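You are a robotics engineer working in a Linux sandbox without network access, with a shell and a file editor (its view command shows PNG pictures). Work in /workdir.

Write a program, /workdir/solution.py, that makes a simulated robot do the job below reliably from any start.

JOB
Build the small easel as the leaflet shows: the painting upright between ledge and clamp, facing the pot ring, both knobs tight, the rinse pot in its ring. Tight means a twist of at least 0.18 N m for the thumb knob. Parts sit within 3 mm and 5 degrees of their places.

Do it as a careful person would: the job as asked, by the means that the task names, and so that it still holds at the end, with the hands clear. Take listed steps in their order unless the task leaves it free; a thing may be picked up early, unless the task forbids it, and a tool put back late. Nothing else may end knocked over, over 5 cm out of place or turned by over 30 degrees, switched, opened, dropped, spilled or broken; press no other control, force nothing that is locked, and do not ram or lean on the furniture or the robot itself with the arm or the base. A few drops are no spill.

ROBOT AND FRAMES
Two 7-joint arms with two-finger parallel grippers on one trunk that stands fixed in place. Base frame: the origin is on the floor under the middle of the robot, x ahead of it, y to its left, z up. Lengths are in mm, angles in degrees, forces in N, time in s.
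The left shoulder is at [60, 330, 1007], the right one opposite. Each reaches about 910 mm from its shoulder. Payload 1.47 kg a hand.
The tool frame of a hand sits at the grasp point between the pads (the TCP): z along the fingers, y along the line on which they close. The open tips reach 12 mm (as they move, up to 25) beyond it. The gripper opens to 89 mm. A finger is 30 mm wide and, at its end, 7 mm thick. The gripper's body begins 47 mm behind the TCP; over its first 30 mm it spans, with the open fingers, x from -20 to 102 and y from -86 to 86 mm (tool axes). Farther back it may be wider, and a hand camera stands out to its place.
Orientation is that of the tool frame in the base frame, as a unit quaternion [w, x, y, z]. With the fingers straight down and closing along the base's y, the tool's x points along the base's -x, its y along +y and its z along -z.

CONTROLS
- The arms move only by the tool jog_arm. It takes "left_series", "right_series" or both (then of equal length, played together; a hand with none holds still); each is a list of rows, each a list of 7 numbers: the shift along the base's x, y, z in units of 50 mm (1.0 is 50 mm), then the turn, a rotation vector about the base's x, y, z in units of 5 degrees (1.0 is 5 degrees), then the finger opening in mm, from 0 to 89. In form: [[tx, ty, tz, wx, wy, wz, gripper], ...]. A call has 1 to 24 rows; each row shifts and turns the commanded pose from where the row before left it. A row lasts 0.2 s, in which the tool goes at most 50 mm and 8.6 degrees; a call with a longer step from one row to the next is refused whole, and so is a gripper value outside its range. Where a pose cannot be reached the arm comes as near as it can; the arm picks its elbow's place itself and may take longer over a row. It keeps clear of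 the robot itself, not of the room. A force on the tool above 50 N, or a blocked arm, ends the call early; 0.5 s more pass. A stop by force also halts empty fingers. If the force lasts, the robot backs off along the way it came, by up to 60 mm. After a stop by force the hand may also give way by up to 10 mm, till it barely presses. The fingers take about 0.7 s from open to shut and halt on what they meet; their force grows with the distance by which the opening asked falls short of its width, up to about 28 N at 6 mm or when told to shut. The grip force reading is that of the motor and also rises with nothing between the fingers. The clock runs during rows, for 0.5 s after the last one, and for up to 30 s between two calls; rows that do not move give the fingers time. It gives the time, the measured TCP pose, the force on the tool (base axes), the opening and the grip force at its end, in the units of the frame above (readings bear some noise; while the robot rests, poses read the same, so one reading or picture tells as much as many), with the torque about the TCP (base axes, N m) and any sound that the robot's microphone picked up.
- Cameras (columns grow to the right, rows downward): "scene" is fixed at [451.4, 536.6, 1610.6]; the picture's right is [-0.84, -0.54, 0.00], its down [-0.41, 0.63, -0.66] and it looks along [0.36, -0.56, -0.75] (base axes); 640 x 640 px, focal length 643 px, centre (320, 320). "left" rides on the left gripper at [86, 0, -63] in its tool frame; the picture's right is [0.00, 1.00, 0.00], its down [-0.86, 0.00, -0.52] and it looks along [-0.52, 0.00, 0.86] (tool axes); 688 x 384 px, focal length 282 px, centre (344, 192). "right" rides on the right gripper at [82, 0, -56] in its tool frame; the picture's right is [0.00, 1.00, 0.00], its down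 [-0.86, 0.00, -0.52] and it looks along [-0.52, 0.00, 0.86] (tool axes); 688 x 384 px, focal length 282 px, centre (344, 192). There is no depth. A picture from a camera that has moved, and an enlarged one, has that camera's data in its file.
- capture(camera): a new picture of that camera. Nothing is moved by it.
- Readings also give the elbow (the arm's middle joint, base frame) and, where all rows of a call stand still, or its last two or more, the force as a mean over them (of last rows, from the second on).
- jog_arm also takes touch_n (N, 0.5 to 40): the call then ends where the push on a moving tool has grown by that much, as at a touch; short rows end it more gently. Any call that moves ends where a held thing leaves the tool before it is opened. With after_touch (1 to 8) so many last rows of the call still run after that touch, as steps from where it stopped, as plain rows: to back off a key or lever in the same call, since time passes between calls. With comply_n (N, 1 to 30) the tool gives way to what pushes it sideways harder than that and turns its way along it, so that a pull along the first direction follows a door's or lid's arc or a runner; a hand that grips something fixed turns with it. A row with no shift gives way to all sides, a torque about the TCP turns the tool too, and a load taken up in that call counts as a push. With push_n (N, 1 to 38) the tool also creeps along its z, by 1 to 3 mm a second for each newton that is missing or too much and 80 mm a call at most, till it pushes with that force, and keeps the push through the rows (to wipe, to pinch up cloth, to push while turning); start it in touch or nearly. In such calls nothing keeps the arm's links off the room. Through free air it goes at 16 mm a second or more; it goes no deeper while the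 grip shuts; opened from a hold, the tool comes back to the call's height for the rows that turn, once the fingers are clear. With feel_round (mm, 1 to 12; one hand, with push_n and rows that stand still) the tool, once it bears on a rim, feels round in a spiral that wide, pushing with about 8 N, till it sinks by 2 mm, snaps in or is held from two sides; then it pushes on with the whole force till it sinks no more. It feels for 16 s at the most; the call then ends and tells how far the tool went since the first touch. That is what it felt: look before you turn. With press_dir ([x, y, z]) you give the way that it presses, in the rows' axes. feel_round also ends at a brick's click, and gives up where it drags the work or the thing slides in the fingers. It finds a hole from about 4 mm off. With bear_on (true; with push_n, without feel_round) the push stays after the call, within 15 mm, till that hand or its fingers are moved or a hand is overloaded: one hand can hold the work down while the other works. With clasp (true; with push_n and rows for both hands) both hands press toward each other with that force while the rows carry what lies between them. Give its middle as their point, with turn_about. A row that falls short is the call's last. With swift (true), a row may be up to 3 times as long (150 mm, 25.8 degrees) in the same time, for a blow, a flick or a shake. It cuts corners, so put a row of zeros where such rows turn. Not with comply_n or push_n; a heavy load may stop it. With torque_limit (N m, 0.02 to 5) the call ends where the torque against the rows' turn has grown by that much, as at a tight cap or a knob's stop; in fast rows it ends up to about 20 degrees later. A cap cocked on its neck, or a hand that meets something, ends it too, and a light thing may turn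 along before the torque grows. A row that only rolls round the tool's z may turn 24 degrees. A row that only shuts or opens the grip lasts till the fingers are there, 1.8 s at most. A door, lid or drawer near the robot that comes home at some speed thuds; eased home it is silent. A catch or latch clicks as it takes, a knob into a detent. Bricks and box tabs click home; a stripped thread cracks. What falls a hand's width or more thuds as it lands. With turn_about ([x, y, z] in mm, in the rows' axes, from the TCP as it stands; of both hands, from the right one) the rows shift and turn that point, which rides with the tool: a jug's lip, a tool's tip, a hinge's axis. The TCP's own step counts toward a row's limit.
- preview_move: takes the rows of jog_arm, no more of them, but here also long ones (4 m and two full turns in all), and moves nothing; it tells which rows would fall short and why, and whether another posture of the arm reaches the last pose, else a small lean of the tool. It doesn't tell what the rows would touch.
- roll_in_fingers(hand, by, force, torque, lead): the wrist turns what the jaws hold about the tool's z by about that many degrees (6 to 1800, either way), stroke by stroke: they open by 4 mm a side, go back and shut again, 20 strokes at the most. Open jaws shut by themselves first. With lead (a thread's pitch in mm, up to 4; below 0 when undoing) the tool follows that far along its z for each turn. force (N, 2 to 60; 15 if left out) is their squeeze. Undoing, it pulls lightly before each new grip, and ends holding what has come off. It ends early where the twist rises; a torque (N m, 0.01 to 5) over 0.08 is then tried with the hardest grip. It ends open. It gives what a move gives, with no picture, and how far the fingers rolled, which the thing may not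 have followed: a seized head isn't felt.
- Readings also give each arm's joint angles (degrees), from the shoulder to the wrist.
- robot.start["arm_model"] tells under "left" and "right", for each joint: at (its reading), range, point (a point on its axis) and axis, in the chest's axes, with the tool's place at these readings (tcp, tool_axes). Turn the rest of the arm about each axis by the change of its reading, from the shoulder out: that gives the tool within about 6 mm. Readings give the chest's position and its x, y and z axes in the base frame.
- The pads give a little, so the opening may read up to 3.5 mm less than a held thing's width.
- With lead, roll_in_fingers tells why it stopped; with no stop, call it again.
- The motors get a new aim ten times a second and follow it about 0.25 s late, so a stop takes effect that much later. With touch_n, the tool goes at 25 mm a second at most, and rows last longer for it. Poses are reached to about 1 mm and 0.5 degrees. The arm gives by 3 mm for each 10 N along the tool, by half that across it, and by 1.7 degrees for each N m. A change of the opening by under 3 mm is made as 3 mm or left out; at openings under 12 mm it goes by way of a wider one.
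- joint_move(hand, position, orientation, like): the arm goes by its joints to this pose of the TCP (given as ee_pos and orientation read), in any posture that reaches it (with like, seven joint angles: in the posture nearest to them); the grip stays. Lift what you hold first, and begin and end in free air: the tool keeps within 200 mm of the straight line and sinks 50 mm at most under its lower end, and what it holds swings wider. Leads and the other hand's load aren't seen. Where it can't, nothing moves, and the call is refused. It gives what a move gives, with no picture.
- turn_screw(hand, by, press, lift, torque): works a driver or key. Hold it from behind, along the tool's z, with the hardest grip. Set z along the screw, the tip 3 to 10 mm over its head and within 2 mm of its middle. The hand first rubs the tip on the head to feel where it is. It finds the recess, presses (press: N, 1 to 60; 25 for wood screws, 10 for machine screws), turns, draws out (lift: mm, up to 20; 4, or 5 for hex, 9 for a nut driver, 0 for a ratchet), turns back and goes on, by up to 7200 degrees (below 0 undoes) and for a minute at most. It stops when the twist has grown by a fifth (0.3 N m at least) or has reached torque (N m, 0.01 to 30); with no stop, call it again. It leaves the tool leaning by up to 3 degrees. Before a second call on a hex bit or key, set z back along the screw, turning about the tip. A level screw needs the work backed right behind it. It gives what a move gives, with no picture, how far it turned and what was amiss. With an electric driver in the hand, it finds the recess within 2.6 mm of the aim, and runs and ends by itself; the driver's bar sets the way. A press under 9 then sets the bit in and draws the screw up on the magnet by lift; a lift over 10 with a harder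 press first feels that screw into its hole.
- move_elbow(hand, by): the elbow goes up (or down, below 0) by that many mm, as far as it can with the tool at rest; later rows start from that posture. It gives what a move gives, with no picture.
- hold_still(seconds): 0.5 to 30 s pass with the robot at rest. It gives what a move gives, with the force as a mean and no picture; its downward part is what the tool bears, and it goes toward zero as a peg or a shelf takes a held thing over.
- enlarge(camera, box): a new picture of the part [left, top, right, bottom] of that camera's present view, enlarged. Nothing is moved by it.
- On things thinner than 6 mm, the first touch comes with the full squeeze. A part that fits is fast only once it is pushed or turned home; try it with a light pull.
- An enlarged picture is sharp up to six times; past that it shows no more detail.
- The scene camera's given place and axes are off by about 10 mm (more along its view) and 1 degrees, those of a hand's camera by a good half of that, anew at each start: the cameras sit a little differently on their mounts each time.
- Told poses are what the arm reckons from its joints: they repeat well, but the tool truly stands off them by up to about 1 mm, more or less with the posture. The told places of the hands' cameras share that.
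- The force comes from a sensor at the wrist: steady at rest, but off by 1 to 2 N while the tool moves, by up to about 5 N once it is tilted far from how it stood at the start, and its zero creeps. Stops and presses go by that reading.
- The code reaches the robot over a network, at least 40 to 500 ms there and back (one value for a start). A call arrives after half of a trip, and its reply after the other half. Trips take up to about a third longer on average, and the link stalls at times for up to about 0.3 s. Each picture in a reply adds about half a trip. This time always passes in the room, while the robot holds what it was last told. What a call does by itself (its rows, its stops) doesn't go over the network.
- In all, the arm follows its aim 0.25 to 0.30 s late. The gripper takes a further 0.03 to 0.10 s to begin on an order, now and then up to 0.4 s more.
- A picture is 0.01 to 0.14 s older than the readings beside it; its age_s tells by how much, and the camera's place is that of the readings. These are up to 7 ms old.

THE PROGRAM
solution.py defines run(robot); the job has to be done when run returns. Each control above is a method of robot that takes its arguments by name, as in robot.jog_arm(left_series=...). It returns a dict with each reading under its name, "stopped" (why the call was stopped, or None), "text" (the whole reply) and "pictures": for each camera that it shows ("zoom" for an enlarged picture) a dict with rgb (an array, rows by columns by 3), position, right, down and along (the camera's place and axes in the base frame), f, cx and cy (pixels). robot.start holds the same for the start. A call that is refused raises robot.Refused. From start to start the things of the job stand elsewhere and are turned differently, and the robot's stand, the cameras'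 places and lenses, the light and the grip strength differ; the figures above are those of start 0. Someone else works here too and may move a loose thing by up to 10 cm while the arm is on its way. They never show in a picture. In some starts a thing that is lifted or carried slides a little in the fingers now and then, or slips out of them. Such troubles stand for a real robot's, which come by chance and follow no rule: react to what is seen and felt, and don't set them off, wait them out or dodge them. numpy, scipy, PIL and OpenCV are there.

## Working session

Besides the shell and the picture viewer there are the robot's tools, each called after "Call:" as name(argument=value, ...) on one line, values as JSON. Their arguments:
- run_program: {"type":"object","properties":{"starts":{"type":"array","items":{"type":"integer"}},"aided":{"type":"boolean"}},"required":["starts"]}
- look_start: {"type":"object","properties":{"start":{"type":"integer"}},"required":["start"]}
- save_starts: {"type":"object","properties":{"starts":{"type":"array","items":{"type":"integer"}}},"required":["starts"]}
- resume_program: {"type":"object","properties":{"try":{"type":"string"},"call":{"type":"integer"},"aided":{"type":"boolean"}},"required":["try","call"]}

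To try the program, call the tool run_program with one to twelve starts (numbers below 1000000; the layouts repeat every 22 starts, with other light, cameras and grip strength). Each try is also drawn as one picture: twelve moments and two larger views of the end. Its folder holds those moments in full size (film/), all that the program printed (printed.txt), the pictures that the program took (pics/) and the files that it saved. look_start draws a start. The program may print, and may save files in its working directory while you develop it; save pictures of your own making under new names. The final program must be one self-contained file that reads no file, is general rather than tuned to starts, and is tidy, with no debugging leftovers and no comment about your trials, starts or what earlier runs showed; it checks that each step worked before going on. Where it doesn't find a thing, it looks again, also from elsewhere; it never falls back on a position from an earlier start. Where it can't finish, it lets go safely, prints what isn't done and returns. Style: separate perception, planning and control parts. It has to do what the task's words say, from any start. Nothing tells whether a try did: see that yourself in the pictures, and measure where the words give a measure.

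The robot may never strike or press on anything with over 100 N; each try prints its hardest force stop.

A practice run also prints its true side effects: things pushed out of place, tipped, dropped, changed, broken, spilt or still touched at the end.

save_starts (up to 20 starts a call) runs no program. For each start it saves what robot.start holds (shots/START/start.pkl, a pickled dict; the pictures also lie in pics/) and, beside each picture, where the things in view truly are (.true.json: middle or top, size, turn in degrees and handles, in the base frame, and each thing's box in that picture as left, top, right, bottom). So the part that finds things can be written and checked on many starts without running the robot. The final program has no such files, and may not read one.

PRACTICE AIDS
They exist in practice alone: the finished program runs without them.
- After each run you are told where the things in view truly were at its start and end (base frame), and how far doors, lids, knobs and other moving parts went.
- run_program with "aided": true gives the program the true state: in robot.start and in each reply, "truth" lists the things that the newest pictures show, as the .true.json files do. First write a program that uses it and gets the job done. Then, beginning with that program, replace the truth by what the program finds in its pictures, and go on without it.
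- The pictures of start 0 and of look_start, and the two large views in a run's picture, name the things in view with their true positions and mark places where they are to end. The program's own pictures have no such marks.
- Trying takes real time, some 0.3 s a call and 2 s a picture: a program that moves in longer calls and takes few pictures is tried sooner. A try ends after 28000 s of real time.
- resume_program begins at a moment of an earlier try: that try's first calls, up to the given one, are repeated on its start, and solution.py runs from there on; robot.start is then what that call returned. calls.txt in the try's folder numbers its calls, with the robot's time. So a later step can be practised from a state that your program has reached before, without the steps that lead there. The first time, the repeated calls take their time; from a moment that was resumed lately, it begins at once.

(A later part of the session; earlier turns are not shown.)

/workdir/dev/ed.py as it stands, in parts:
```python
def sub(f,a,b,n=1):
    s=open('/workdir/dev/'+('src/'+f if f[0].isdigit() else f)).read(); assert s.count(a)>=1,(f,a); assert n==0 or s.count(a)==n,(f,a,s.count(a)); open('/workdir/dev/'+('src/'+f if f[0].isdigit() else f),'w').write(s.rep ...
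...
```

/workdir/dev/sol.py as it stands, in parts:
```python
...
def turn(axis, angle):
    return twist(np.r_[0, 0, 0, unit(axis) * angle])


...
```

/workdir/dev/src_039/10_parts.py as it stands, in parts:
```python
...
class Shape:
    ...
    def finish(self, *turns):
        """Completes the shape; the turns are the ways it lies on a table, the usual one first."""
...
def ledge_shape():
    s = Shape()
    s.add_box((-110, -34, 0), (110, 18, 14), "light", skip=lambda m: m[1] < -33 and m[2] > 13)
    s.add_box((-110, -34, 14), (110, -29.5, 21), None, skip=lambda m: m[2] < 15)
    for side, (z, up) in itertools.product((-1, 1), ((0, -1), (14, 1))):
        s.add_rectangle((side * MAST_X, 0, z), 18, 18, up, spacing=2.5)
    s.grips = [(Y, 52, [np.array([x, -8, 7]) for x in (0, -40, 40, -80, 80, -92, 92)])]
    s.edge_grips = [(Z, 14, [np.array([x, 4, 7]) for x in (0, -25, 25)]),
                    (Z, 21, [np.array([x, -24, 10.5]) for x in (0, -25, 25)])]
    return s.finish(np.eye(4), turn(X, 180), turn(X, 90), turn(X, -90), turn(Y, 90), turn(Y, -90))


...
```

```bash
cd /workdir/dev; export OMP_NUM_THREADS=1 OPENBLAS_NUM_THREADS=1; PYTHONPATH=. python3 - <<'E'
from ed import *
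sub('10_parts.py','''                    (Z, 21, [np.array([x, -24, 10.5]) for x in (0, -25, 25)])]
    return s.finish(np.eye(4), turn(X, 180),''','''                    (Z, 21, [np.array([x, -24, 10.5]) for x in (0, -25, 25)])]
    on_lip = turn(X, 188.4)     # upside down, it rests on its lip and its far edge
    return s.finish(np.eye(4), on_lip,''')
E
./build.sh; cat o_flip.py; cat src/32_search.py; grep -n "==\|#>" ../runs/039_start102/log.txt | head -80
```

```text
2773 ../solution.py
# practice only: turns the ledge and the clamp over before their steps, to try the righting
def flip(j,kind,k,say):
    c,W,P=j.control,j.world,j.planner; thing=W.one(kind); s=thing.shape; rests=s.rests
    for targets in([4,5],[k]):
        grasps=P.grasps(thing)+(grasps_of(s,W.arms['left'],s.edge_grips) if s.rest_like(thing.T) else []); moves=[]
        for n in range(10):
            s.rests=[rests[targets[n%len(targets)]]]; places=P.spare_places(thing,25); s.rests=rests
            moves+=[m for m in(P.direct_move(thing,table_seat(thing,T),grasps=grasps,enough=2) for T in places) if m]
            if moves: break
        m=cheapest(moves); say('#> flip',kind,targets,m and (m.arm.name,m.seat.T[:3,3],round(m.cost,1),m.grasp.width))
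        if not m: return
        c.glide(m.arm,j.pick(m),pace=10); j.put_down(m)
def main(j):
    R,c,W=j.control.robot,j.control,j.world
    rng=np.random.default_rng(int(abs(sum(R.start['right_ee_pos'])*10))); mount=j.mount; done=[]
    def truth(kind):
        r=R.capture(camera='scene'); R.say('#> truth',*['%s %s tilt %s;'%(t['name'],t['centre'],t.get('tilt')) for t in flat_truth(r['truth']) if KIND.get(t['name'])==kind])
    def flipping(kind,number):
        if kind in BRIDGES and kind not in done:
            done.append(kind); flip(j,kind,rng.choice([1,1,2,3]),R.say); W.things.remove(W.one(kind)); raise Trouble('forgotten on purpose')
        return mount(kind,number)
    j.mount=flipping
    fm=j.eyes.find_missing
    def find_missing(near=None):
        m=W.missing(); old=list(W.things); fm(near)
        if m:
            for t in W.things:
                if t not in old: R.say('#> found',versus(R,t),'rest',t.shape.rest_like(t.T),'propped',t.propped)
            truth(m[0][0])
    j.eyes.find_missing=find_missing
    del STEPS[7:]; j.run()
OPT['main']=main


def some(rows, most):
    picks = np.linspace(0, len(rows) - 1, min(most, len(rows))).round().astype(int)
    return rows[picks] if isinstance(rows, np.ndarray) else [rows[k] for k in picks]


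def paint_match(views, shape, poses, most=40):
    """For poses (n, 4, 4), how well the colours of the shape's lit faces agree with the pictures."""
    skin = shape.skin
    lit = ((skin[:, 3:6] @ poses[0, 2, :3] > .4)
           | np.isin(skin[:, 6], [list(PAINTS).index(paint) for paint in UPRIGHT_PAINTS]))
    skin, R = some(skin[lit], most), poses[:, :3, :3].transpose(0, 2, 1)
    points, normals = skin[:, :3] @ R + poses[:, None, :3, 3], skin[:, 3:6] @ R
    total, count = np.full(len(poses), .3), np.ones(len(poses))
    for view in views if len(skin) else []:
        pixels = view.project(points)[0]
        seen = view.is_free(pixels) & (((view.T[:3, 3] - points) * normals).sum(-1) > 0)
        total += (view.read(view.paint_maps(), skin[:, 6].astype(int), pixels) * seen).sum(1) / 255
        count += seen.sum(1)
    return total / count


def edge_match(views, samples, poses, slack):
    """For poses (n, 4, 4), how well each view's edge samples lie on edges, to `slack` mm."""
    total, count = np.zeros(len(poses)), np.zeros(len(poses))
    for view, edges in zip(views, samples):
        if len(edges):
            points, tangents, facing = outline(edges, poses, view.T[:3, 3])
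            pixels, depth = view.project(points)
            along = view.project(points + tangents)[0] - pixels
            layer = np.round(np.arctan2(along[..., 1], along[..., 0]) * 8 / np.pi).astype(int) % 8
            seen = facing & view.is_free(pixels)
            maps = view.edge_maps(slack * view.f / np.median(depth[:, 0]))
            total += (view.read(maps, layer, pixels) * seen).sum(1) / 255
            count += seen.sum(1)
    return total / (count + .08 * max(map(len, samples)) + 1)


def jittered(poses, axes, pivot, sizes, n, chance):
    """Each pose and n - 1 others near it, shifted along the axes and turned about its pivot."""
    x = chance.normal(size=(len(poses), n, 6)) * sizes
    x[:, 0] = 0
    x, poses = x.reshape(-1, 6), np.repeat(poses, n, 0)
    spot = poses[:, :3, :3] @ pivot + poses[:, :3, 3] + x[:, :3] @ axes.T
    spin = Rotation.from_rotvec(np.radians(x[:, 3:]) @ axes.T).as_matrix()
    poses[:, :3, :3] = spin @ poses[:, :3, :3]
    poses[:, :3, 3] = spot - poses[:, :3, :3] @ pivot
    return poses


def best_apart(poses, scores, pivot, most, distance):
    """The numbers of the best poses that are not alike."""
    order = np.argsort(-scores)[:40 * most]
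    marks = np.c_[poses[order, :3, :3] @ pivot + poses[order, :3, 3],
                  poses[order, :3, :3].reshape(-1, 9) * 25]
    kept, left = [], np.ones(len(order), bool)
    while left.any() and len(kept) < most:
        k = left.argmax()
        kept.append(order[k])
        left &= norm(marks - marks[k], axis=1) > distance
    return kept


def climb(score, poses, axes, pivot, sizes, slack, tries):
    """Improves each of the poses by ever smaller chance steps; gives them with their scores."""
    chance = np.random.default_rng(1)
    for share in (1, .65, .4, .25, .15):
        near = jittered(poses, axes, pivot, np.multiply(sizes, share), tries, chance)
        scores = score(near, max(slack * share, .8)).reshape(len(poses), tries)
        poses = near[scores.argmax(1) + tries * np.arange(len(poses))]
    return poses, scores.max(1)


SLOPES = np.mgrid[-.4:.41:.04, -.45:.46:.15].reshape(2, -1).T       # of a propped part: along it, across it
TIPPINGS = np.array([frame((0, 0, 0), Y, (*-slope, 1)) for slope in SLOPES])


def relief(boxes):
    """How high the low ones of the boxes rise above the table: a map over x and y + 1000."""
    heights = np.zeros((2000, 2000), np.uint8)
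    for corners in sorted((corners_of(*b) for b in boxes), key=lambda corners: corners[:, 2].max()):
        top = round(corners[:, 2].max() - TABLE_Z)
        if 0 < top < 65:
            cv2.fillConvexPoly(heights, cv2.convexHull(np.int32(corners[:, 1::-1] + (1000, 0))), top)
    return heights


def underside(shape, rest):
    """Points all over the lower faces of a resting shape."""
    spans = [[np.linspace(-h, h, int(h / 10) + 2) for h in half] for _, half in shape.boxes]
    points = np.vstack([apply(rest @ T, list(itertools.product(*span)))
                        for (T, _), span in zip(shape.boxes, spans)])
    return some(points[points[:, 2] < 8], 60)


def settled(points, places, heights):
    """Flat places (n, 4, 4), raised and tipped so that an underside lies as low as it can on a relief.

    A part with one corner raised is taken to tip across rather than along.
    """
    x, y, z = np.moveaxis(places[:, :3, :3] @ points.T + places[:, :3, 3:], 1, 0)
    sunk = heights[x.astype(int), y.astype(int) + 1000] + TABLE_Z - z
    up, places = (sunk > 2).any(1), places.copy()
    rises = (np.float32(sunk[up, None]) - np.float32(SLOPES @ points[:, :2].T)).max(-1)
    best = (rises + np.abs(SLOPES) @ (15, 1)).argmin(1)
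    places[up] = moved(places[up] @ TIPPINGS[best], np.outer(rises[np.arange(len(best)), best], Z))
    return places


def candidates(views, shape, rest, spots, boxes, most):
    """The likeliest poses, best first, of a shape that rests at a spot, beside the boxes or on them."""
    period = 360 / (sum(S[2, 2] > 0 for S in shape.same) if abs(rest[2, 2]) > .99 else 1)
    step, points, heights = np.clip(900 / shape.radius, 7.5, 22.5), underside(shape, rest), relief(boxes)
    upward = shape.edges[(shape.edges[:, 6:9] + shape.edges[:, 9:12]) @ rest[2, :3] > -1.5]

    def lying(poses):
        return settled(points, poses @ inv(rest), heights) @ rest

    def score(poses, slack, n=90):
        poses = lying(poses)
        edges = edge_match(views, [some(upward, n)] * len(views), poses, slack)
        return edges * (.15 + paint_match(views, shape, poses, n // 3))

    kept, scores = [], []
    for yaw in np.arange(0, period - 1, step):
        poses = moved(turn(Z, yaw) @ rest, spots)
        poses = poses[np.argsort(-paint_match(views, shape, lying(poses), 9))[:max(len(spots) // 5, 300)]]
        room = box_distances(carried(lying(poses), some(shape.balls, 7))[..., :3], boxes).min((1, 2))
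        kept.append(poses[room > -2])
        scores.append(score(kept[-1], 7, 44) if len(kept[-1]) else [])
    poses, scores = np.concatenate(kept), np.concatenate(scores)
    if not len(poses):
        return poses
    poses = poses[best_apart(poses, scores, shape.middle, 10 * most, 14)]
    poses, scores = climb(score, poses, np.eye(3), shape.middle, (5, 5, 0, 0, 0, step / 2), 5, 14)
    return lying(poses[best_apart(poses, scores, shape.middle, most, 12)])


Find = namedtuple("Find", "weight quality share thing")
USUAL_WAY, ANY_WAY = slice(1), slice(None)      # which of a part's ways of lying are tried
FOUND = .45     # the least quality, of 1, of a part that counts as seen


def judge(views, model, screens, trust=.7):
    """Fits a model and tells how well it then agrees with the views, and how much they show of it.

    `trust` is what its edges count for where its colours are wrong, as they are in a shadow.
    """
    fit(views, [model], screens, (3, 2, 1.2))
    paint = paint_match(views, model.shape, model.T[None])[0]
    quality = model.support * min(1, trust + .85 * paint) * model.seen / (model.seen + 8)
    share = model.seen / len(model.shape.edges)
    return Find((quality - .3) * share, quality, share, Thing(model.thing.kind, model.T))


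def finds(views, kind, spots, known, rests=USUAL_WAY, most=4, shape=None, trust=.3):
    """Where a part may rest at the spots, among the known things; best first."""
    shape, found = shape or SHAPES[kind], []
    boxes = [box((0, 0, 0), (1, 1, 1))] + [b for thing in known for b in thing.boxes()]
    screens = [b for thing in known for b in solids_of(thing.shape, thing.T)]
    for k, rest in list(enumerate(shape.rests))[rests]:
        level = spots + Z * STAND_FOOT * (kind == "painting" and k == 0)
        for T in candidates(views, shape, rest, level, boxes, most):
            find = judge(views, on_table(Thing(kind, T, shape), 4, 4), screens, trust)
            if not any(overlap(find.thing, other) for other in known):
                odd = bool(k) + find.thing.propped
                found.append(find._replace(weight=find.weight - .04 * odd * find.share))
    return sorted(found, key=lambda find: -find.weight)


def grid(lo, hi, step=9., height=TABLE_Z):
    return np.mgrid[lo[0]:hi[0]:step, lo[1]:hi[1]:step, height:height + 1].reshape(3, -1).T


def overlap(a, b):
    """Whether two things would take up the same room, or the first is just the other seen on itself."""
    gap = min(clearance(carried(a.T, a.shape.balls), b.boxes()),
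              clearance(carried(b.T, b.shape.balls), a.boxes()))
    if a.propped:
        return gap < -7 or a.kind == b.kind and norm(a.middle - b.middle) < 30
    return gap < -4


def search(views, kinds, spots, known, rests=USUAL_WAY):
    """Finds parts of these kinds (a kind is named once for each) that lie among the known things."""
    wanted, found = list(kinds), []
    while wanted:
        best = [find for kind in dict.fromkeys(wanted)
                for find in finds(views, kind, spots, known + found, rests)[:1]
                if find.quality > FOUND and find.share > .8]
        if not best:
            break
        for find in sorted(best, key=lambda find: -find.weight):
            if not any(overlap(find.thing, other) for other in found):
                wanted.remove(find.thing.kind)
                found.append(find.thing)
    return found


def faces_wrong_way(views, painting, screens):
    """Whether the views show the painting's strong colours on its back, and its bare side in front."""
    votes = 0
    for view in views:
        eye = view.T[:3, 3]
        side = np.sign(apply(inv(painting.T), eye)[1])
        points = apply(painting.T, [(x, side * 8.5, z) for x in range(-78, 79, 6) for z in range(42, 121, 6)])
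        seen = (view.shows(points) & (unit(eye - points) @ painting.T[:3, 1] * side > .15)
                & ~hidden(points, eye, view.boxes + screens, view.balls))
        if seen.sum() > 30:
            colours = view.read(view.rgb[None], 0, view.project(points[seen])[0])
            red, _, blue = (colours / view.table_colour + .03).T
            votes += side * seen.sum() * np.clip(np.median(np.log(red / blue)) - 1.1, -1, 1)
    return votes > 0


def find_table_edge(views):
    """How far ahead the table begins, where that is farthest."""
    x, y = np.mgrid[380:620:3., -400:201:20.]
    points = np.stack([x, y, np.full(x.shape, TABLE_Z)], -1)
    total, count = np.zeros(x.shape), np.full(x.shape, .1)
    for view in views:
        pixels = view.project(points)[0]
        seen = view.is_free(pixels)
        total += view.read(view.paint_maps(), list(PAINTS).index("table"), pixels) * seen / 255
        count += seen
    wood = (total / count).mean(1)
    return x[8 + np.argmax([wood[k:k + 8].mean() - wood[k - 8:k].mean() for k in range(8, len(x) - 8)]), 0]


def fit_robot(world, views, models, reaches, offsets=None):
    """Fits the models together with how each camera sits on its mount and how far each joint is off.

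    `offsets` are first guesses of how far off each view is, as moves in the base frame.
    """
    lenses = {camera: Freedom(10, 10, 20, 1.2, 1.2, 1.2) for camera in world.lens_errors}
    joints = {hand: [Freedom(0, 0, 0, 0, 0, .12) for _ in range(7)] for hand in HANDS}
    for camera, lens in lenses.items():
        lens.x = step_between(np.eye(4), world.lens_errors[camera])
    for hand, arm in world.arms.items():
        for joint, error in zip(joints[hand], arm.joint_errors):
            joint.x[5] = error
    for view, offset in zip(views, offsets or [np.eye(4)] * len(views)):
        wobble = Freedom(*np.repeat((.3, .03) if view.arm else (.06, .006), 3))
        wobble.x = step_between(np.eye(4), inv(view.T) @ offset @ view.T)
        view.links = [(lenses[view.camera], view.told), (wobble, view.T)]
        view.first = view.told
        if view.arm:
            _, points, frames = view.arm.forward(view.readings)
            hinges = map(frame, points, frames[:, :, 0], view.arm.joint_axes(frames))
            view.links += list(zip(joints[view.camera], hinges))[::-1]
    fit(views, models, reaches=reaches)
    world.lens_errors = {camera: twist(lens.x) for camera, lens in lenses.items()}
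    for hand, arm in world.arms.items():
        arm.lens_error = world.lens_errors[hand]
        arm.joint_errors = np.array([joint.x[5] for joint in joints[hand]])
        arm.stand_at(*arm.told)
    for view in views:
        view.settle(world)
    for model in models:
        model.thing.T = model.T


def misplacement(views, things):
    """The one move of all the things that lays them best on views from one place; also their models.

    Edges that run side by side can hold a fit in a wrong place, so it starts from several distances.
    """
    middle, options = things[0].middle, []
    for farther in (0, -.015, .015, -.03, .03):
        freedom = Freedom(20, 20, 20, 2, 2, 2)
        freedom.x[:3] = farther * (middle - views[0].T[:3, 3])
        models = [Model(thing, (freedom, pose(middle))) for thing in things]
        fit(views, models, reaches=(8, 6, 4, 3, 2, 1.5, 1))
        options.append(models)
    models = max(options, key=lambda models: sum(model.support * model.seen for model in models))
    return models[0].T @ inv(things[0].T), models


def base_in(view):
    """The base as one view alone shows it, or None."""
    base = finds([view], "base", grid((540, -330), (900, 160), 12), [], most=2)[0].thing
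    model, = misplacement([view], [base])[1]
    view.maps.clear()
    return Thing("base", model.T) if model.support > .62 and model.seen > 120 else None


def calibrate(world, views):
    """Finds the base, and from it how the cameras and joints sit; None if the views do not agree on it."""
    found = [(view, base_in(view)) for view in views if view.table_colour is not None]
    found = [(view, base) for view, base in found if base]
    cameras = [view.camera for view, _ in found]
    if "scene" not in cameras or min(map(cameras.count, HANDS)) < 2:
        return None
    middles = np.array([base.middle for _, base in found])
    typical = found[norm(middles - np.median(middles, 0), axis=1).argmin()][1].T
    base = Thing("base", flat(typical))
    found = [(view, own) for view, own in found if apart(own.T, base.T)[1] < 8]
    model = on_table(base, 20, 4)
    fit_robot(world, [view for view, _ in found], [model], (1.5, 1.5, 1, 1),
              [base.T @ inv(own.T) for _, own in found])
    return base if model.support > .6 else None


def recalibrate(world, views):
    """Improves the calibration, and the poses of the parts, with all the parts that are found."""
    parts = [thing for thing in world.things if thing.kind not in ("leaflet", "stand")]
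    scenes = [view for view in views if not view.arm]
    world.lens_errors["scene"] = inv(misplacement(scenes, parts)[0] @ scenes[0].told) @ scenes[0].T
    for view in views:
        view.settle(world)
    fit_robot(world, views, [on_table(thing, 3, 3) for thing in parts], (4, 3, 2, 1.5, 1, 1))
33:== find_missing None call 32 t=50
50:== place_base call 32 t=50
66:== place_base call 44 t=98
86:== mount mast 0 call 59 t=122
123:== mount mast 1 call 86 t=156
162:== mount spacer 0 call 115 t=193
192:== mount spacer 1 call 137 t=231
225:#> flip ledge [4, 5] ('left', array([539.5,  95.8, 850. ]), np.float64(2.2), 52)
243:#> flip ledge [np.int64(1)] ('left', array([791.1,  92.1, 761. ]), np.float64(3.4), 52)
265:== recover ledge 0 call 193 t=354
272:== find_missing None call 198 t=362
284:#> found ledge [792.8  99.  750.9] err [ 0.8 -1.   3.9] yaw 173.8/-6.0 tilt 0.1/172 rest 0 propped False
286:#> truth canvas ledge [792.0, 100.0, 747.0] tilt 172;
287:== mount ledge 0 call 209 t=380
289:== recover ledge 0 call 209 t=380
290:== find_missing None call 209 t=380
292:== mount ledge 0 call 209 t=380
312:== mount ledge 0 call 224 t=442
330:== mount ledge 0 call 237 t=468
382:== mount painting 0 call 274 t=523
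416:#> flip clamp [4, 5] ('right', array([638.9,  89.6, 820. ]), np.float64(2.7), 51)
437:#> flip clamp [np.int64(1)] None
439:== recover clamp 0 call 317 t=600
446:== find_missing None call 322 t=635
458:#> found clamp [630.6 100.4 819.8] err [-0.4  0.4 -0.2] yaw 11.1/-29.0 tilt 90.0/90 rest 4 propped False
460:#> truth canvas clamp [631.0, 100.0, 820.0] tilt 90;
461:== mount clamp 0 call 333 t=651
534:== mount mast 0 call 390 t=772
535:== mount mast 1 call 390 t=772
536:== mount spacer 0 call 390 t=772
537:== mount spacer 1 call 390 t=772
538:== mount ledge 0 call 390 t=772
539:== mount painting 0 call 390 t=772
540:== mount clamp 0 call 390 t=772
```

```bash
cd /workdir/dev; cat src/70_job.py
```

```text
# ======================================================================================
# The job
# ======================================================================================
STEPS = [("mast", 0), ("mast", 1), ("spacer", 0), ("spacer", 1), ("ledge", 0), ("painting", 0),
         ("clamp", 0), ("rail", 0), ("knob", 0), ("knob", 1), ("pot", 0)]
KNOB_TORQUE = .27       # N m
KNOB_TRAVEL = 1800      # a knob turns at least this far down its stud
HOME = 4.5              # a part that touches down within this height of its seat is in it
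ATTEMPTS = 8


class Job:
    """Builds the easel step by step, checks each step, and tries again where one goes wrong."""

    def __init__(self, robot):
        self.control = Control(robot)
        self.world, self.planner = self.control.world, self.control.planner
        self.eyes = Eyes(self.control)
        self.tight = set()      # the numbers of the knobs that are
        self.easel_spot = np.full(3, np.inf)    # where the base was last put

    def pick(self, move):
        """Takes hold of a part on the table; gives the pose to lift it to."""
        arm, thing, control = move.arm, move.thing, self.control
        opening = move.hook or move.grasp.width + OPEN_TO_PICK
        control.go(arm, move.pick.postures[0], self.planner.route_balls(arm, move.pick))
        control.grip(arm, opening)
        planned = thing.T
        self.eyes.before_pick(arm, thing)
        if max(apart(planned @ move.grasp.T, thing.T @ move.grasp.T)) > 9:
            raise Trouble(f"the {thing.kind} lies elsewhere")
        above, *down, grasp, _, lifted = thing.T @ inv(planned) @ move.pick.poses
        descent = down[:3] if move.hook else [down[0], grasp]
        control.glide(arm, *descent, touch_n=8)
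        there = apart(arm.T, descent[-1])[0] < 4 and self.eyes.between_fingers(arm, thing)
        if there and move.hook:
            control.glide(arm, *down[3:], grasp, pace=4)
            thing.T = grasp @ inv(move.grasp.T)
        if not (there and control.close_on(arm, thing, move.grasp)):
            self.planner.missed.append(grasp)
            control.grip(arm, opening)
            if there and move.hook:     # lets the painting settle back with its stand
                control.glide(arm, *down[:1:-1], pace=4)
                thing.T = planned
            control.glide(arm, above, pace=8)
            raise Trouble(f"the {thing.kind} could not be gripped")
        return lifted

    def lower(self, arm, seat, touch=6., pace=20.):
        """Lowers a held part toward its seat till it touches; gives how high above it that is."""
        self.control.glide(arm, moved(seat.T @ inv(arm.in_hand), -8 * seat.up), pace=pace, touch_n=touch)
        middle = arm.held.shape.middle
        return (apply(arm.held.T, middle) - apply(seat.T, middle)) @ seat.up

    def withdraw(self, move):
        """Opens the hand and takes it away from a seat."""
        arm, opening = move.arm, OPEN_TO_PICK if move.seat.on_table else OPEN_TO_LEAVE
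        self.control.release(arm, move.grasp.width + opening)
        self.control.glide(arm, moved(arm.T, move.place.out), pace=12)

    def put_down(self, move):
        """Sets a held part on the table."""
        arm = move.arm
        self.control.go(arm, move.place.postures[0], self.planner.route_balls(arm, move.place))
        self.control.glide(arm, moved(move.seat.T @ inv(arm.in_hand), Z * 30), pace=10)
        self.lower(arm, move.seat)
        self.withdraw(move)
        move.thing.T = move.seat.T

    def empty_hand(self, arm):
        """Sets what a hand holds on a free part of the table."""
        move = self.planner.putting_down(arm)
        if not move:
            raise Trouble(f"no room to put the {arm.held.kind} down")
        self.put_down(move)

    def place_base(self):
        """Brings the base where both arms reach all along the masts; tells whether it is there.

        It is carried if it is bare and within reach, and else dragged.
        """
        base = self.world.one("base")
        places = self.planner.working_places(base)[:40:8]
        bare = len(self.world.going_with(base)) == 1
        carry = bare and first_of(self.planner.direct_move(base, Seat(T), enough=30) for T in places)
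        move = carry or places and self.planner.towing(base, places[0])
        if not move:
            raise Trouble("the base cannot be reached")
        lifted = self.pick(move)
        if carry:
            self.control.glide(move.arm, lifted, pace=8)
            self.put_down(move)
        else:
            self.control.glide(move.arm, move.place.poses[-3], pace=4)
            self.withdraw(move)
        self.settle_base()
        self.eyes.find_base([self.eyes.whole(move.arm.name), self.eyes.whole("scene")])
        distance, angle = apart(base.T, move.seat.T if carry else places[0])
        return distance < 12 and (angle < 12 or not bare)

    def settle_base(self):
        """Notes that the base has been let go of, and so lies flat on the table."""
        base = self.world.one("base")
        self.world.carry(base, flat(base.T))
        base.place = 0

    def fetch_easel(self):
        """Puts the easel in a working place, unless it is still where it was put."""
        base = self.world.one("base")
        if norm(base.middle - self.easel_spot) > 20:
            self.persist(self.place_base)
            self.easel_spot = base.middle

    def line_up(self, arm, seat_now):
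        """Brings a held part exactly over its seat, which may have shifted; gives that seat."""
        for _ in range(3):
            if not self.eyes.before_placing(arm, entry_of(arm.held, seat_now())):
                raise Trouble(f"the {arm.held.kind} is not seen in the hand")
            seat = seat_now()
            above = moved(seat.T @ inv(arm.in_hand), seat.way[0])
            change = max(apart(arm.T, above))
            if change > 25:
                raise Trouble(f"the {arm.held.kind} is far from where it should be")
            self.control.glide(arm, above, pace=6)
            if change < 3.5:
                break
        return seat

    def feel_for_stud(self, arm, seat):
        """Sets a knob on its stud here and there till the stud enters it; tells whether it did."""
        def height_at(spot):
            aim = Seat(seat.T @ shift(*spot), seat.way)
            self.control.glide(arm, moved(arm.T, seat.up * 4),
                               moved(aim.T @ inv(arm.in_hand), seat.way[-1]), pace=4)
            return self.lower(arm, aim, touch=4, pace=1.5)
        on_tip = height_at(X * 3.5)
        spots = grid((-2.5, -2.5), (2.6, 2.6), .25, 0)
        chance = np.exp(-(spots ** 2).sum(1) / 2)
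        for _ in range(12):
            if height_at(spots[chance.argmax()]) < on_tip - 1.5:
                return True
            landed = apply(inv(seat.T), arm.held.T[:3, 3]) * [1, 1, 0]
            chance *= 1 - .8 * np.exp(-(norm(spots - landed, axis=1) / .7) ** 4)
        return False

    def start_thread(self, arm, seat, unloaded):
        """Turns a knob onto its stud under a light push; tells, by a pull, whether the thread has caught.

        `unloaded` is the force reading with the knob in the air.
        """
        def screw(angle, **options):
            self.control.rows(arm, [np.r_[0, 0, 0, -angle / 24 * seat.up, 0]] * 24, **options,
                              turn_about=(arm.held.T[:3, 3] - arm.T[:3, 3]).tolist())
        screw(165, push_n=4)
        down, pulls = arm.T, [0]
        while len(pulls) < 7 and pulls[-1] < 4.5:       # the loose mast may come up with the knob
            self.control.rows(arm, [np.r_[1.2 * seat.up, 0, 0, 0, 0]])
            pulls.append((unloaded - arm.force) @ seat.up)
        if np.mean(pulls[-2:]) < .7:
            screw(-195)
            return False
        self.control.glide(arm, moved(down, -2 * seat.up), pace=1.5, touch_n=6)
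        return True

    def level(self, arm, seat):
        """Sets a held part square to the masts at the height of its higher end; gives that height."""
        holes = np.outer((-MAST_X, MAST_X), X)
        height = ((apply(arm.held.T, holes) - apply(seat.T, holes)) @ seat.up).max() + 1
        self.control.glide(arm, moved(seat.T @ inv(arm.in_hand), seat.up * height), pace=3, touch_n=12)
        return height

    def work_down(self, arm, seat, height):
        """Rocks and presses a part that binds on its way; drawing it back would lift its guide."""
        in_hand, middle = arm.in_hand, pose(apply(arm.in_hand, arm.held.shape.middle))
        for rock in (0, 3, -3, 6, -6):
            if height > HOME:
                arm.in_hand = middle @ turn(Y, rock) @ inv(middle) @ in_hand
                self.control.glide(arm, moved(seat.T @ inv(arm.in_hand), seat.up * height), pace=3)
                height = self.lower(arm, seat, 12)

    def insert(self, arm, seat_now):
        """Lines a held part up with its seat and lowers it home."""
        kind, control = arm.held.kind, self.control
        for attempt in range(4):
            seat = self.line_up(arm, seat_now)
            way = [moved(seat.T @ inv(arm.in_hand), v) for v in seat.way]
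            control.glide(arm, way[-1], pace=6)
            if kind == "knob":
                unloaded = arm.force
                if self.feel_for_stud(arm, seat) and self.start_thread(arm, seat, unloaded):
                    return None
            else:
                height, entered = self.lower(arm, seat), max(seat.guided, HOME)
                if height > HOME and kind in BRIDGES:   # with one end caught it tips in the fingers
                    self.eyes.before_placing(arm, arm.held.middle)
                    height = self.level(arm, seat)
                if height > entered and attempt > 1 and kind != "painting":
                    control.rows(arm, [np.zeros(7)] * 8, push_n=8, feel_round=4,
                                 press_dir=(-seat.up).tolist())
                    height = self.lower(arm, seat)
                if height <= entered:
                    return self.work_down(arm, seat, height)
            control.glide(arm, moved(arm.T, seat.up * 4), *way[::-1], pace=8)
        raise Trouble(f"the {kind} does not go into its place")

    def tighten(self, arm, travel):
        """Screws a knob down; tells whether the twist rose, and not before it had turned that far."""
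        arm.held = None
        for _ in range(6):
            reply = self.control.call("roll_in_fingers", hand=arm.name, by=1080, lead=1, torque=KNOB_TORQUE)
            travel -= reply["fingers rolled"]
            if reply["stopped"] and ("twist" not in reply["stopped"] or travel <= 0):
                return "twist" in reply["stopped"]
        return False

    def press_down(self, arm, seat):
        """Presses on a knob with shut fingers, since screwing can draw its mast up a little."""
        self.control.glide(arm, moved(arm.T, seat.up * 22), pace=10, gap=arm.gap)
        self.control.grip(arm, 0)
        self.control.glide(arm, moved(arm.T, -seat.up * 22), pace=2, touch_n=7)
        self.control.glide(arm, moved(arm.T, seat.up * 6), pace=6)

    def leave(self, move, number, travel=0):
        """Finishes a part that is down in its seat, lets go of it and looks how it sits."""
        arm, thing = move.arm, move.thing
        if thing.kind == "knob" and self.tighten(arm, travel):
            self.tight.add(number)
            self.press_down(arm, move.seat)
        self.withdraw(move)
        thing.T, thing.place = seat_for(self.world, thing.kind, number).T, number
        if not self.eyes.after_placing(arm, thing):
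            self.world.things.remove(thing)
            raise Trouble(f"the {thing.kind} is not seen in its place")

    def bring(self, kind, number):
        """Brings a part into its seat, or nearer to that."""
        world, control = self.world, self.control
        seat, move = seat_for(world, kind, number), None
        for arm in world.arms.values():
            if arm.held:    # a painting is safer in the hand than on its edge
                move = self.planner.placing(arm, seat) if kind == "painting" else None
                move or self.empty_hand(arm)
        if not move:
            self.fetch_easel()
            seat = seat_for(world, kind, number)
        loose = [thing for thing in world.all(kind) if not thing.mounted]
        if not loose:
            raise Trouble(f"no {kind} is to be seen")
        move = move or self.planner.next_move(loose, seat)
        arm = move.arm
        if not move.seat.on_table:
            lookout = self.planner.watching(move)
            control.go(world.arms[OTHER[arm.name]], REST if lookout is None else lookout)
        if move.pick:
            control.glide(arm, self.pick(move), pace=10)
        if move.seat.on_table:
            return self.put_down(move)
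        control.go(arm, move.place.postures[0], self.planner.route_balls(arm, move.place))
        self.insert(arm, lambda: seat_for(world, kind, number).turned(inv(seat.T) @ move.seat.T))
        return self.leave(move, number, KNOB_TRAVEL)

    def adjust(self, thing):
        """Takes hold of a mounted part again and sets it right, if a hand can get at it."""
        number, control = thing.place, self.control
        move = self.planner.adjusting(thing, seat_for(self.world, thing.kind, number))
        if not move:
            return
        arm, lookout = move.arm, self.planner.watching(move)
        control.go(self.world.arms[OTHER[arm.name]], REST if lookout is None else lookout)
        control.grip(arm, move.grasp.width + OPEN_TO_LEAVE)
        control.go(arm, move.pick.postures[-1], self.planner.route_balls(arm, move.pick))
        control.glide(arm, thing.T @ move.grasp.T, touch_n=8)
        if not control.close_on(arm, thing, move.grasp):
            self.withdraw(move)
            self.world.things.remove(thing)
            raise Trouble(f"the {thing.kind} could not be gripped again")
        if thing.kind in BRIDGES:
            self.level(arm, move.seat)
        if thing.kind != "knob":
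            control.glide(arm, moved(arm.T, move.seat.way[0]), pace=3)
            control.glide(arm, moved(move.seat.T @ inv(arm.in_hand), move.seat.way[0]), pace=5, touch_n=10)
            self.lower(arm, move.seat)
        self.leave(move, number)

    def offset(self, thing):
        """How a mounted part's middle is shifted and turned from its seat, in the seat's axes."""
        seat, middle = seat_for(self.world, thing.kind, thing.place), pose(thing.shape.middle)
        return step_between(np.eye(4), inv(seat.T @ middle) @ thing.T @ middle)

    def is_home(self, thing):
        """Whether a mounted part is all the way down and, if it is a knob, tight."""
        return self.offset(thing)[2] < HOME and (thing.kind != "knob" or thing.place in self.tight)

    def is_right(self, kind, number):
        """Whether a step's part sits as the job asks."""
        thing = self.world.seated(kind, number)
        if not (thing and self.is_home(thing)):
            return False
        off = self.offset(thing)
        return norm(off[:3]) < 3 and norm(off[3:5 if thing.shape.round else 6]) < 5

    def nudge(self, seat, spot, way, slants, beyond, touch):
        """Pushes gently with shut fingers; spot and way are given in a seat's axes."""
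        control, way = self.control, seat.T[:3, :3] @ unit(way)
        found = self.planner.nudging(apply(seat.T, spot), way, slants)
        if found:
            arm, route = found
            before, on = route.poses
            control.grip(arm, 0)
            control.go(arm, route.postures[0], self.planner.route_balls(arm, route, 0))
            control.glide(arm, moved(on, -8 * way), pace=10)
            control.glide(arm, moved(on, beyond * way), pace=1, touch_n=touch)
            control.glide(arm, moved(arm.T, -4 * way), pace=1)
            control.glide(arm, before, pace=10)

    def square_up(self):
        """Pushes the painting to the middle and back on the masts, and levels the clamp on it."""
        painting, clamp = self.world.seated("painting", 0), self.world.seated("clamp", 0)

        def faults():
            aside = self.offset(painting)[0]
            return np.sign(aside) * (abs(aside) > 1.7), clamp and abs(self.offset(clamp)[3]) > 3.2
        for attempt in range(4):
            if not (painting and any(faults())):
                break
            self.eyes.inspect([painting] + [clamp] * bool(clamp))
            (side, tipped), seat = faults(), seat_for(self.world, "painting", 0)
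            if side and attempt < 2:
                self.nudge(seat, (side * 90, 0, 60), -side * X, (40, 55, 70), attempt * .7, 6)
            elif tipped and attempt < 3:
                self.nudge(seat, (0, -7, 100), Y, (25, 40, 55), 2.5, 2.5)
                self.nudge(seat_for(self.world, "clamp", 0), (0, -31.7, 20), Y - Z, (0,), 3, 4)
        return True

    def look_over(self):
        """Looks at the whole easel, and forgets the parts that are not in their places."""
        parts = [thing for thing in self.world.things if thing.mounted and thing.kind != "base"]
        for thing in self.eyes.inspect(parts):
            self.world.things.remove(thing)
        return True

    def mount(self, kind, number):
        """Does one step of the leaflet, or a part of it; tells whether the next step can follow."""
        thing = self.world.seated(kind, number)
        if not thing:
            self.bring(kind, number)
        elif not self.is_home(thing):
            self.adjust(thing)
        thing = self.world.seated(kind, number)
        return thing and self.is_home(thing)

    def recover(self, kind=None, number=None):
        """After a trouble: gets the hands clear, and finds the parts that were lost."""
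        near = None
        for arm in self.world.arms.values():
            thing = arm.held
            towed = thing and thing.kind == "base" and thing.T[2, 3] < TABLE_Z + 3
            if arm.lost_hold() or towed:
                self.control.release(arm, arm.held_gap + OPEN_TO_LEAVE)
                if thing.kind == "base":
                    self.settle_base()
                    self.eyes.base_lost = True
                else:
                    near = (thing.middle + apply(arm.T @ arm.in_hand, thing.shape.middle)) / 2
                    self.world.things.remove(thing)
            away = self.planner.escape(arm)
            if away is not None:
                self.control.glide(arm, moved(arm.T, away), touch_n=10)
            if arm.held and arm.held.kind == "base":
                self.empty_hand(arm)
                self.settle_base()
        if self.eyes.base_lost:
            self.eyes.find_base(self.eyes.look_about(self.world.one("base").middle))
        if any(kind in kinds for kinds in self.world.missing()) and not self.world.seated(kind, number):
            self.tight.discard(number if kind == "knob" else None)
            self.eyes.find_on_easel(kind, number)
        self.eyes.find_missing(near)

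    def persist(self, step, *arguments):
        """Repeats a step till it is done; tells whether it was."""
        troubled = False
        for _ in range(ATTEMPTS):
            try:
                if troubled:
                    self.recover(*arguments)
                troubled = False
                if step(*arguments):
                    return True
            except (Trouble, ValueError, LookupError) as trouble:
                print("Trouble:", trouble)
                troubled = True
        return False

    def build(self):
        """Does the steps in their order, then checks them all; gives those that are not done."""
        self.fetch_easel()
        for k, step in enumerate(STEPS):
            if not self.persist(self.mount, *step):
                return STEPS[k:]
            self.persist(self.square_up)
        self.persist(self.look_over)
        for step in STEPS:
            self.persist(self.mount, *step)
        self.persist(self.square_up)
        return [step for step in STEPS if not self.is_right(*step)]

    def clear_hands(self):
        """Sets down whatever the hands still hold and takes them away from the work."""
        for arm in self.world.arms.values():
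            if arm.held:
                self.empty_hand(arm)
        for arm in self.world.arms.values():
            if not self.control.travel(arm, PARKED):
                self.control.go(arm, REST)
        return True

    def run(self):
        try:
            self.eyes.survey()
            left = self.build()
        except Trouble as trouble:
            print("Trouble:", trouble)
            left = STEPS
        clear = self.persist(self.clear_hands)
        if left or not clear:
            print("Not done:", ", ".join([kind for kind, _ in left] + ["hands clear"] * (not clear)))
        else:
            print("The easel is built.")


def run(robot):
    Job(robot).run()
```

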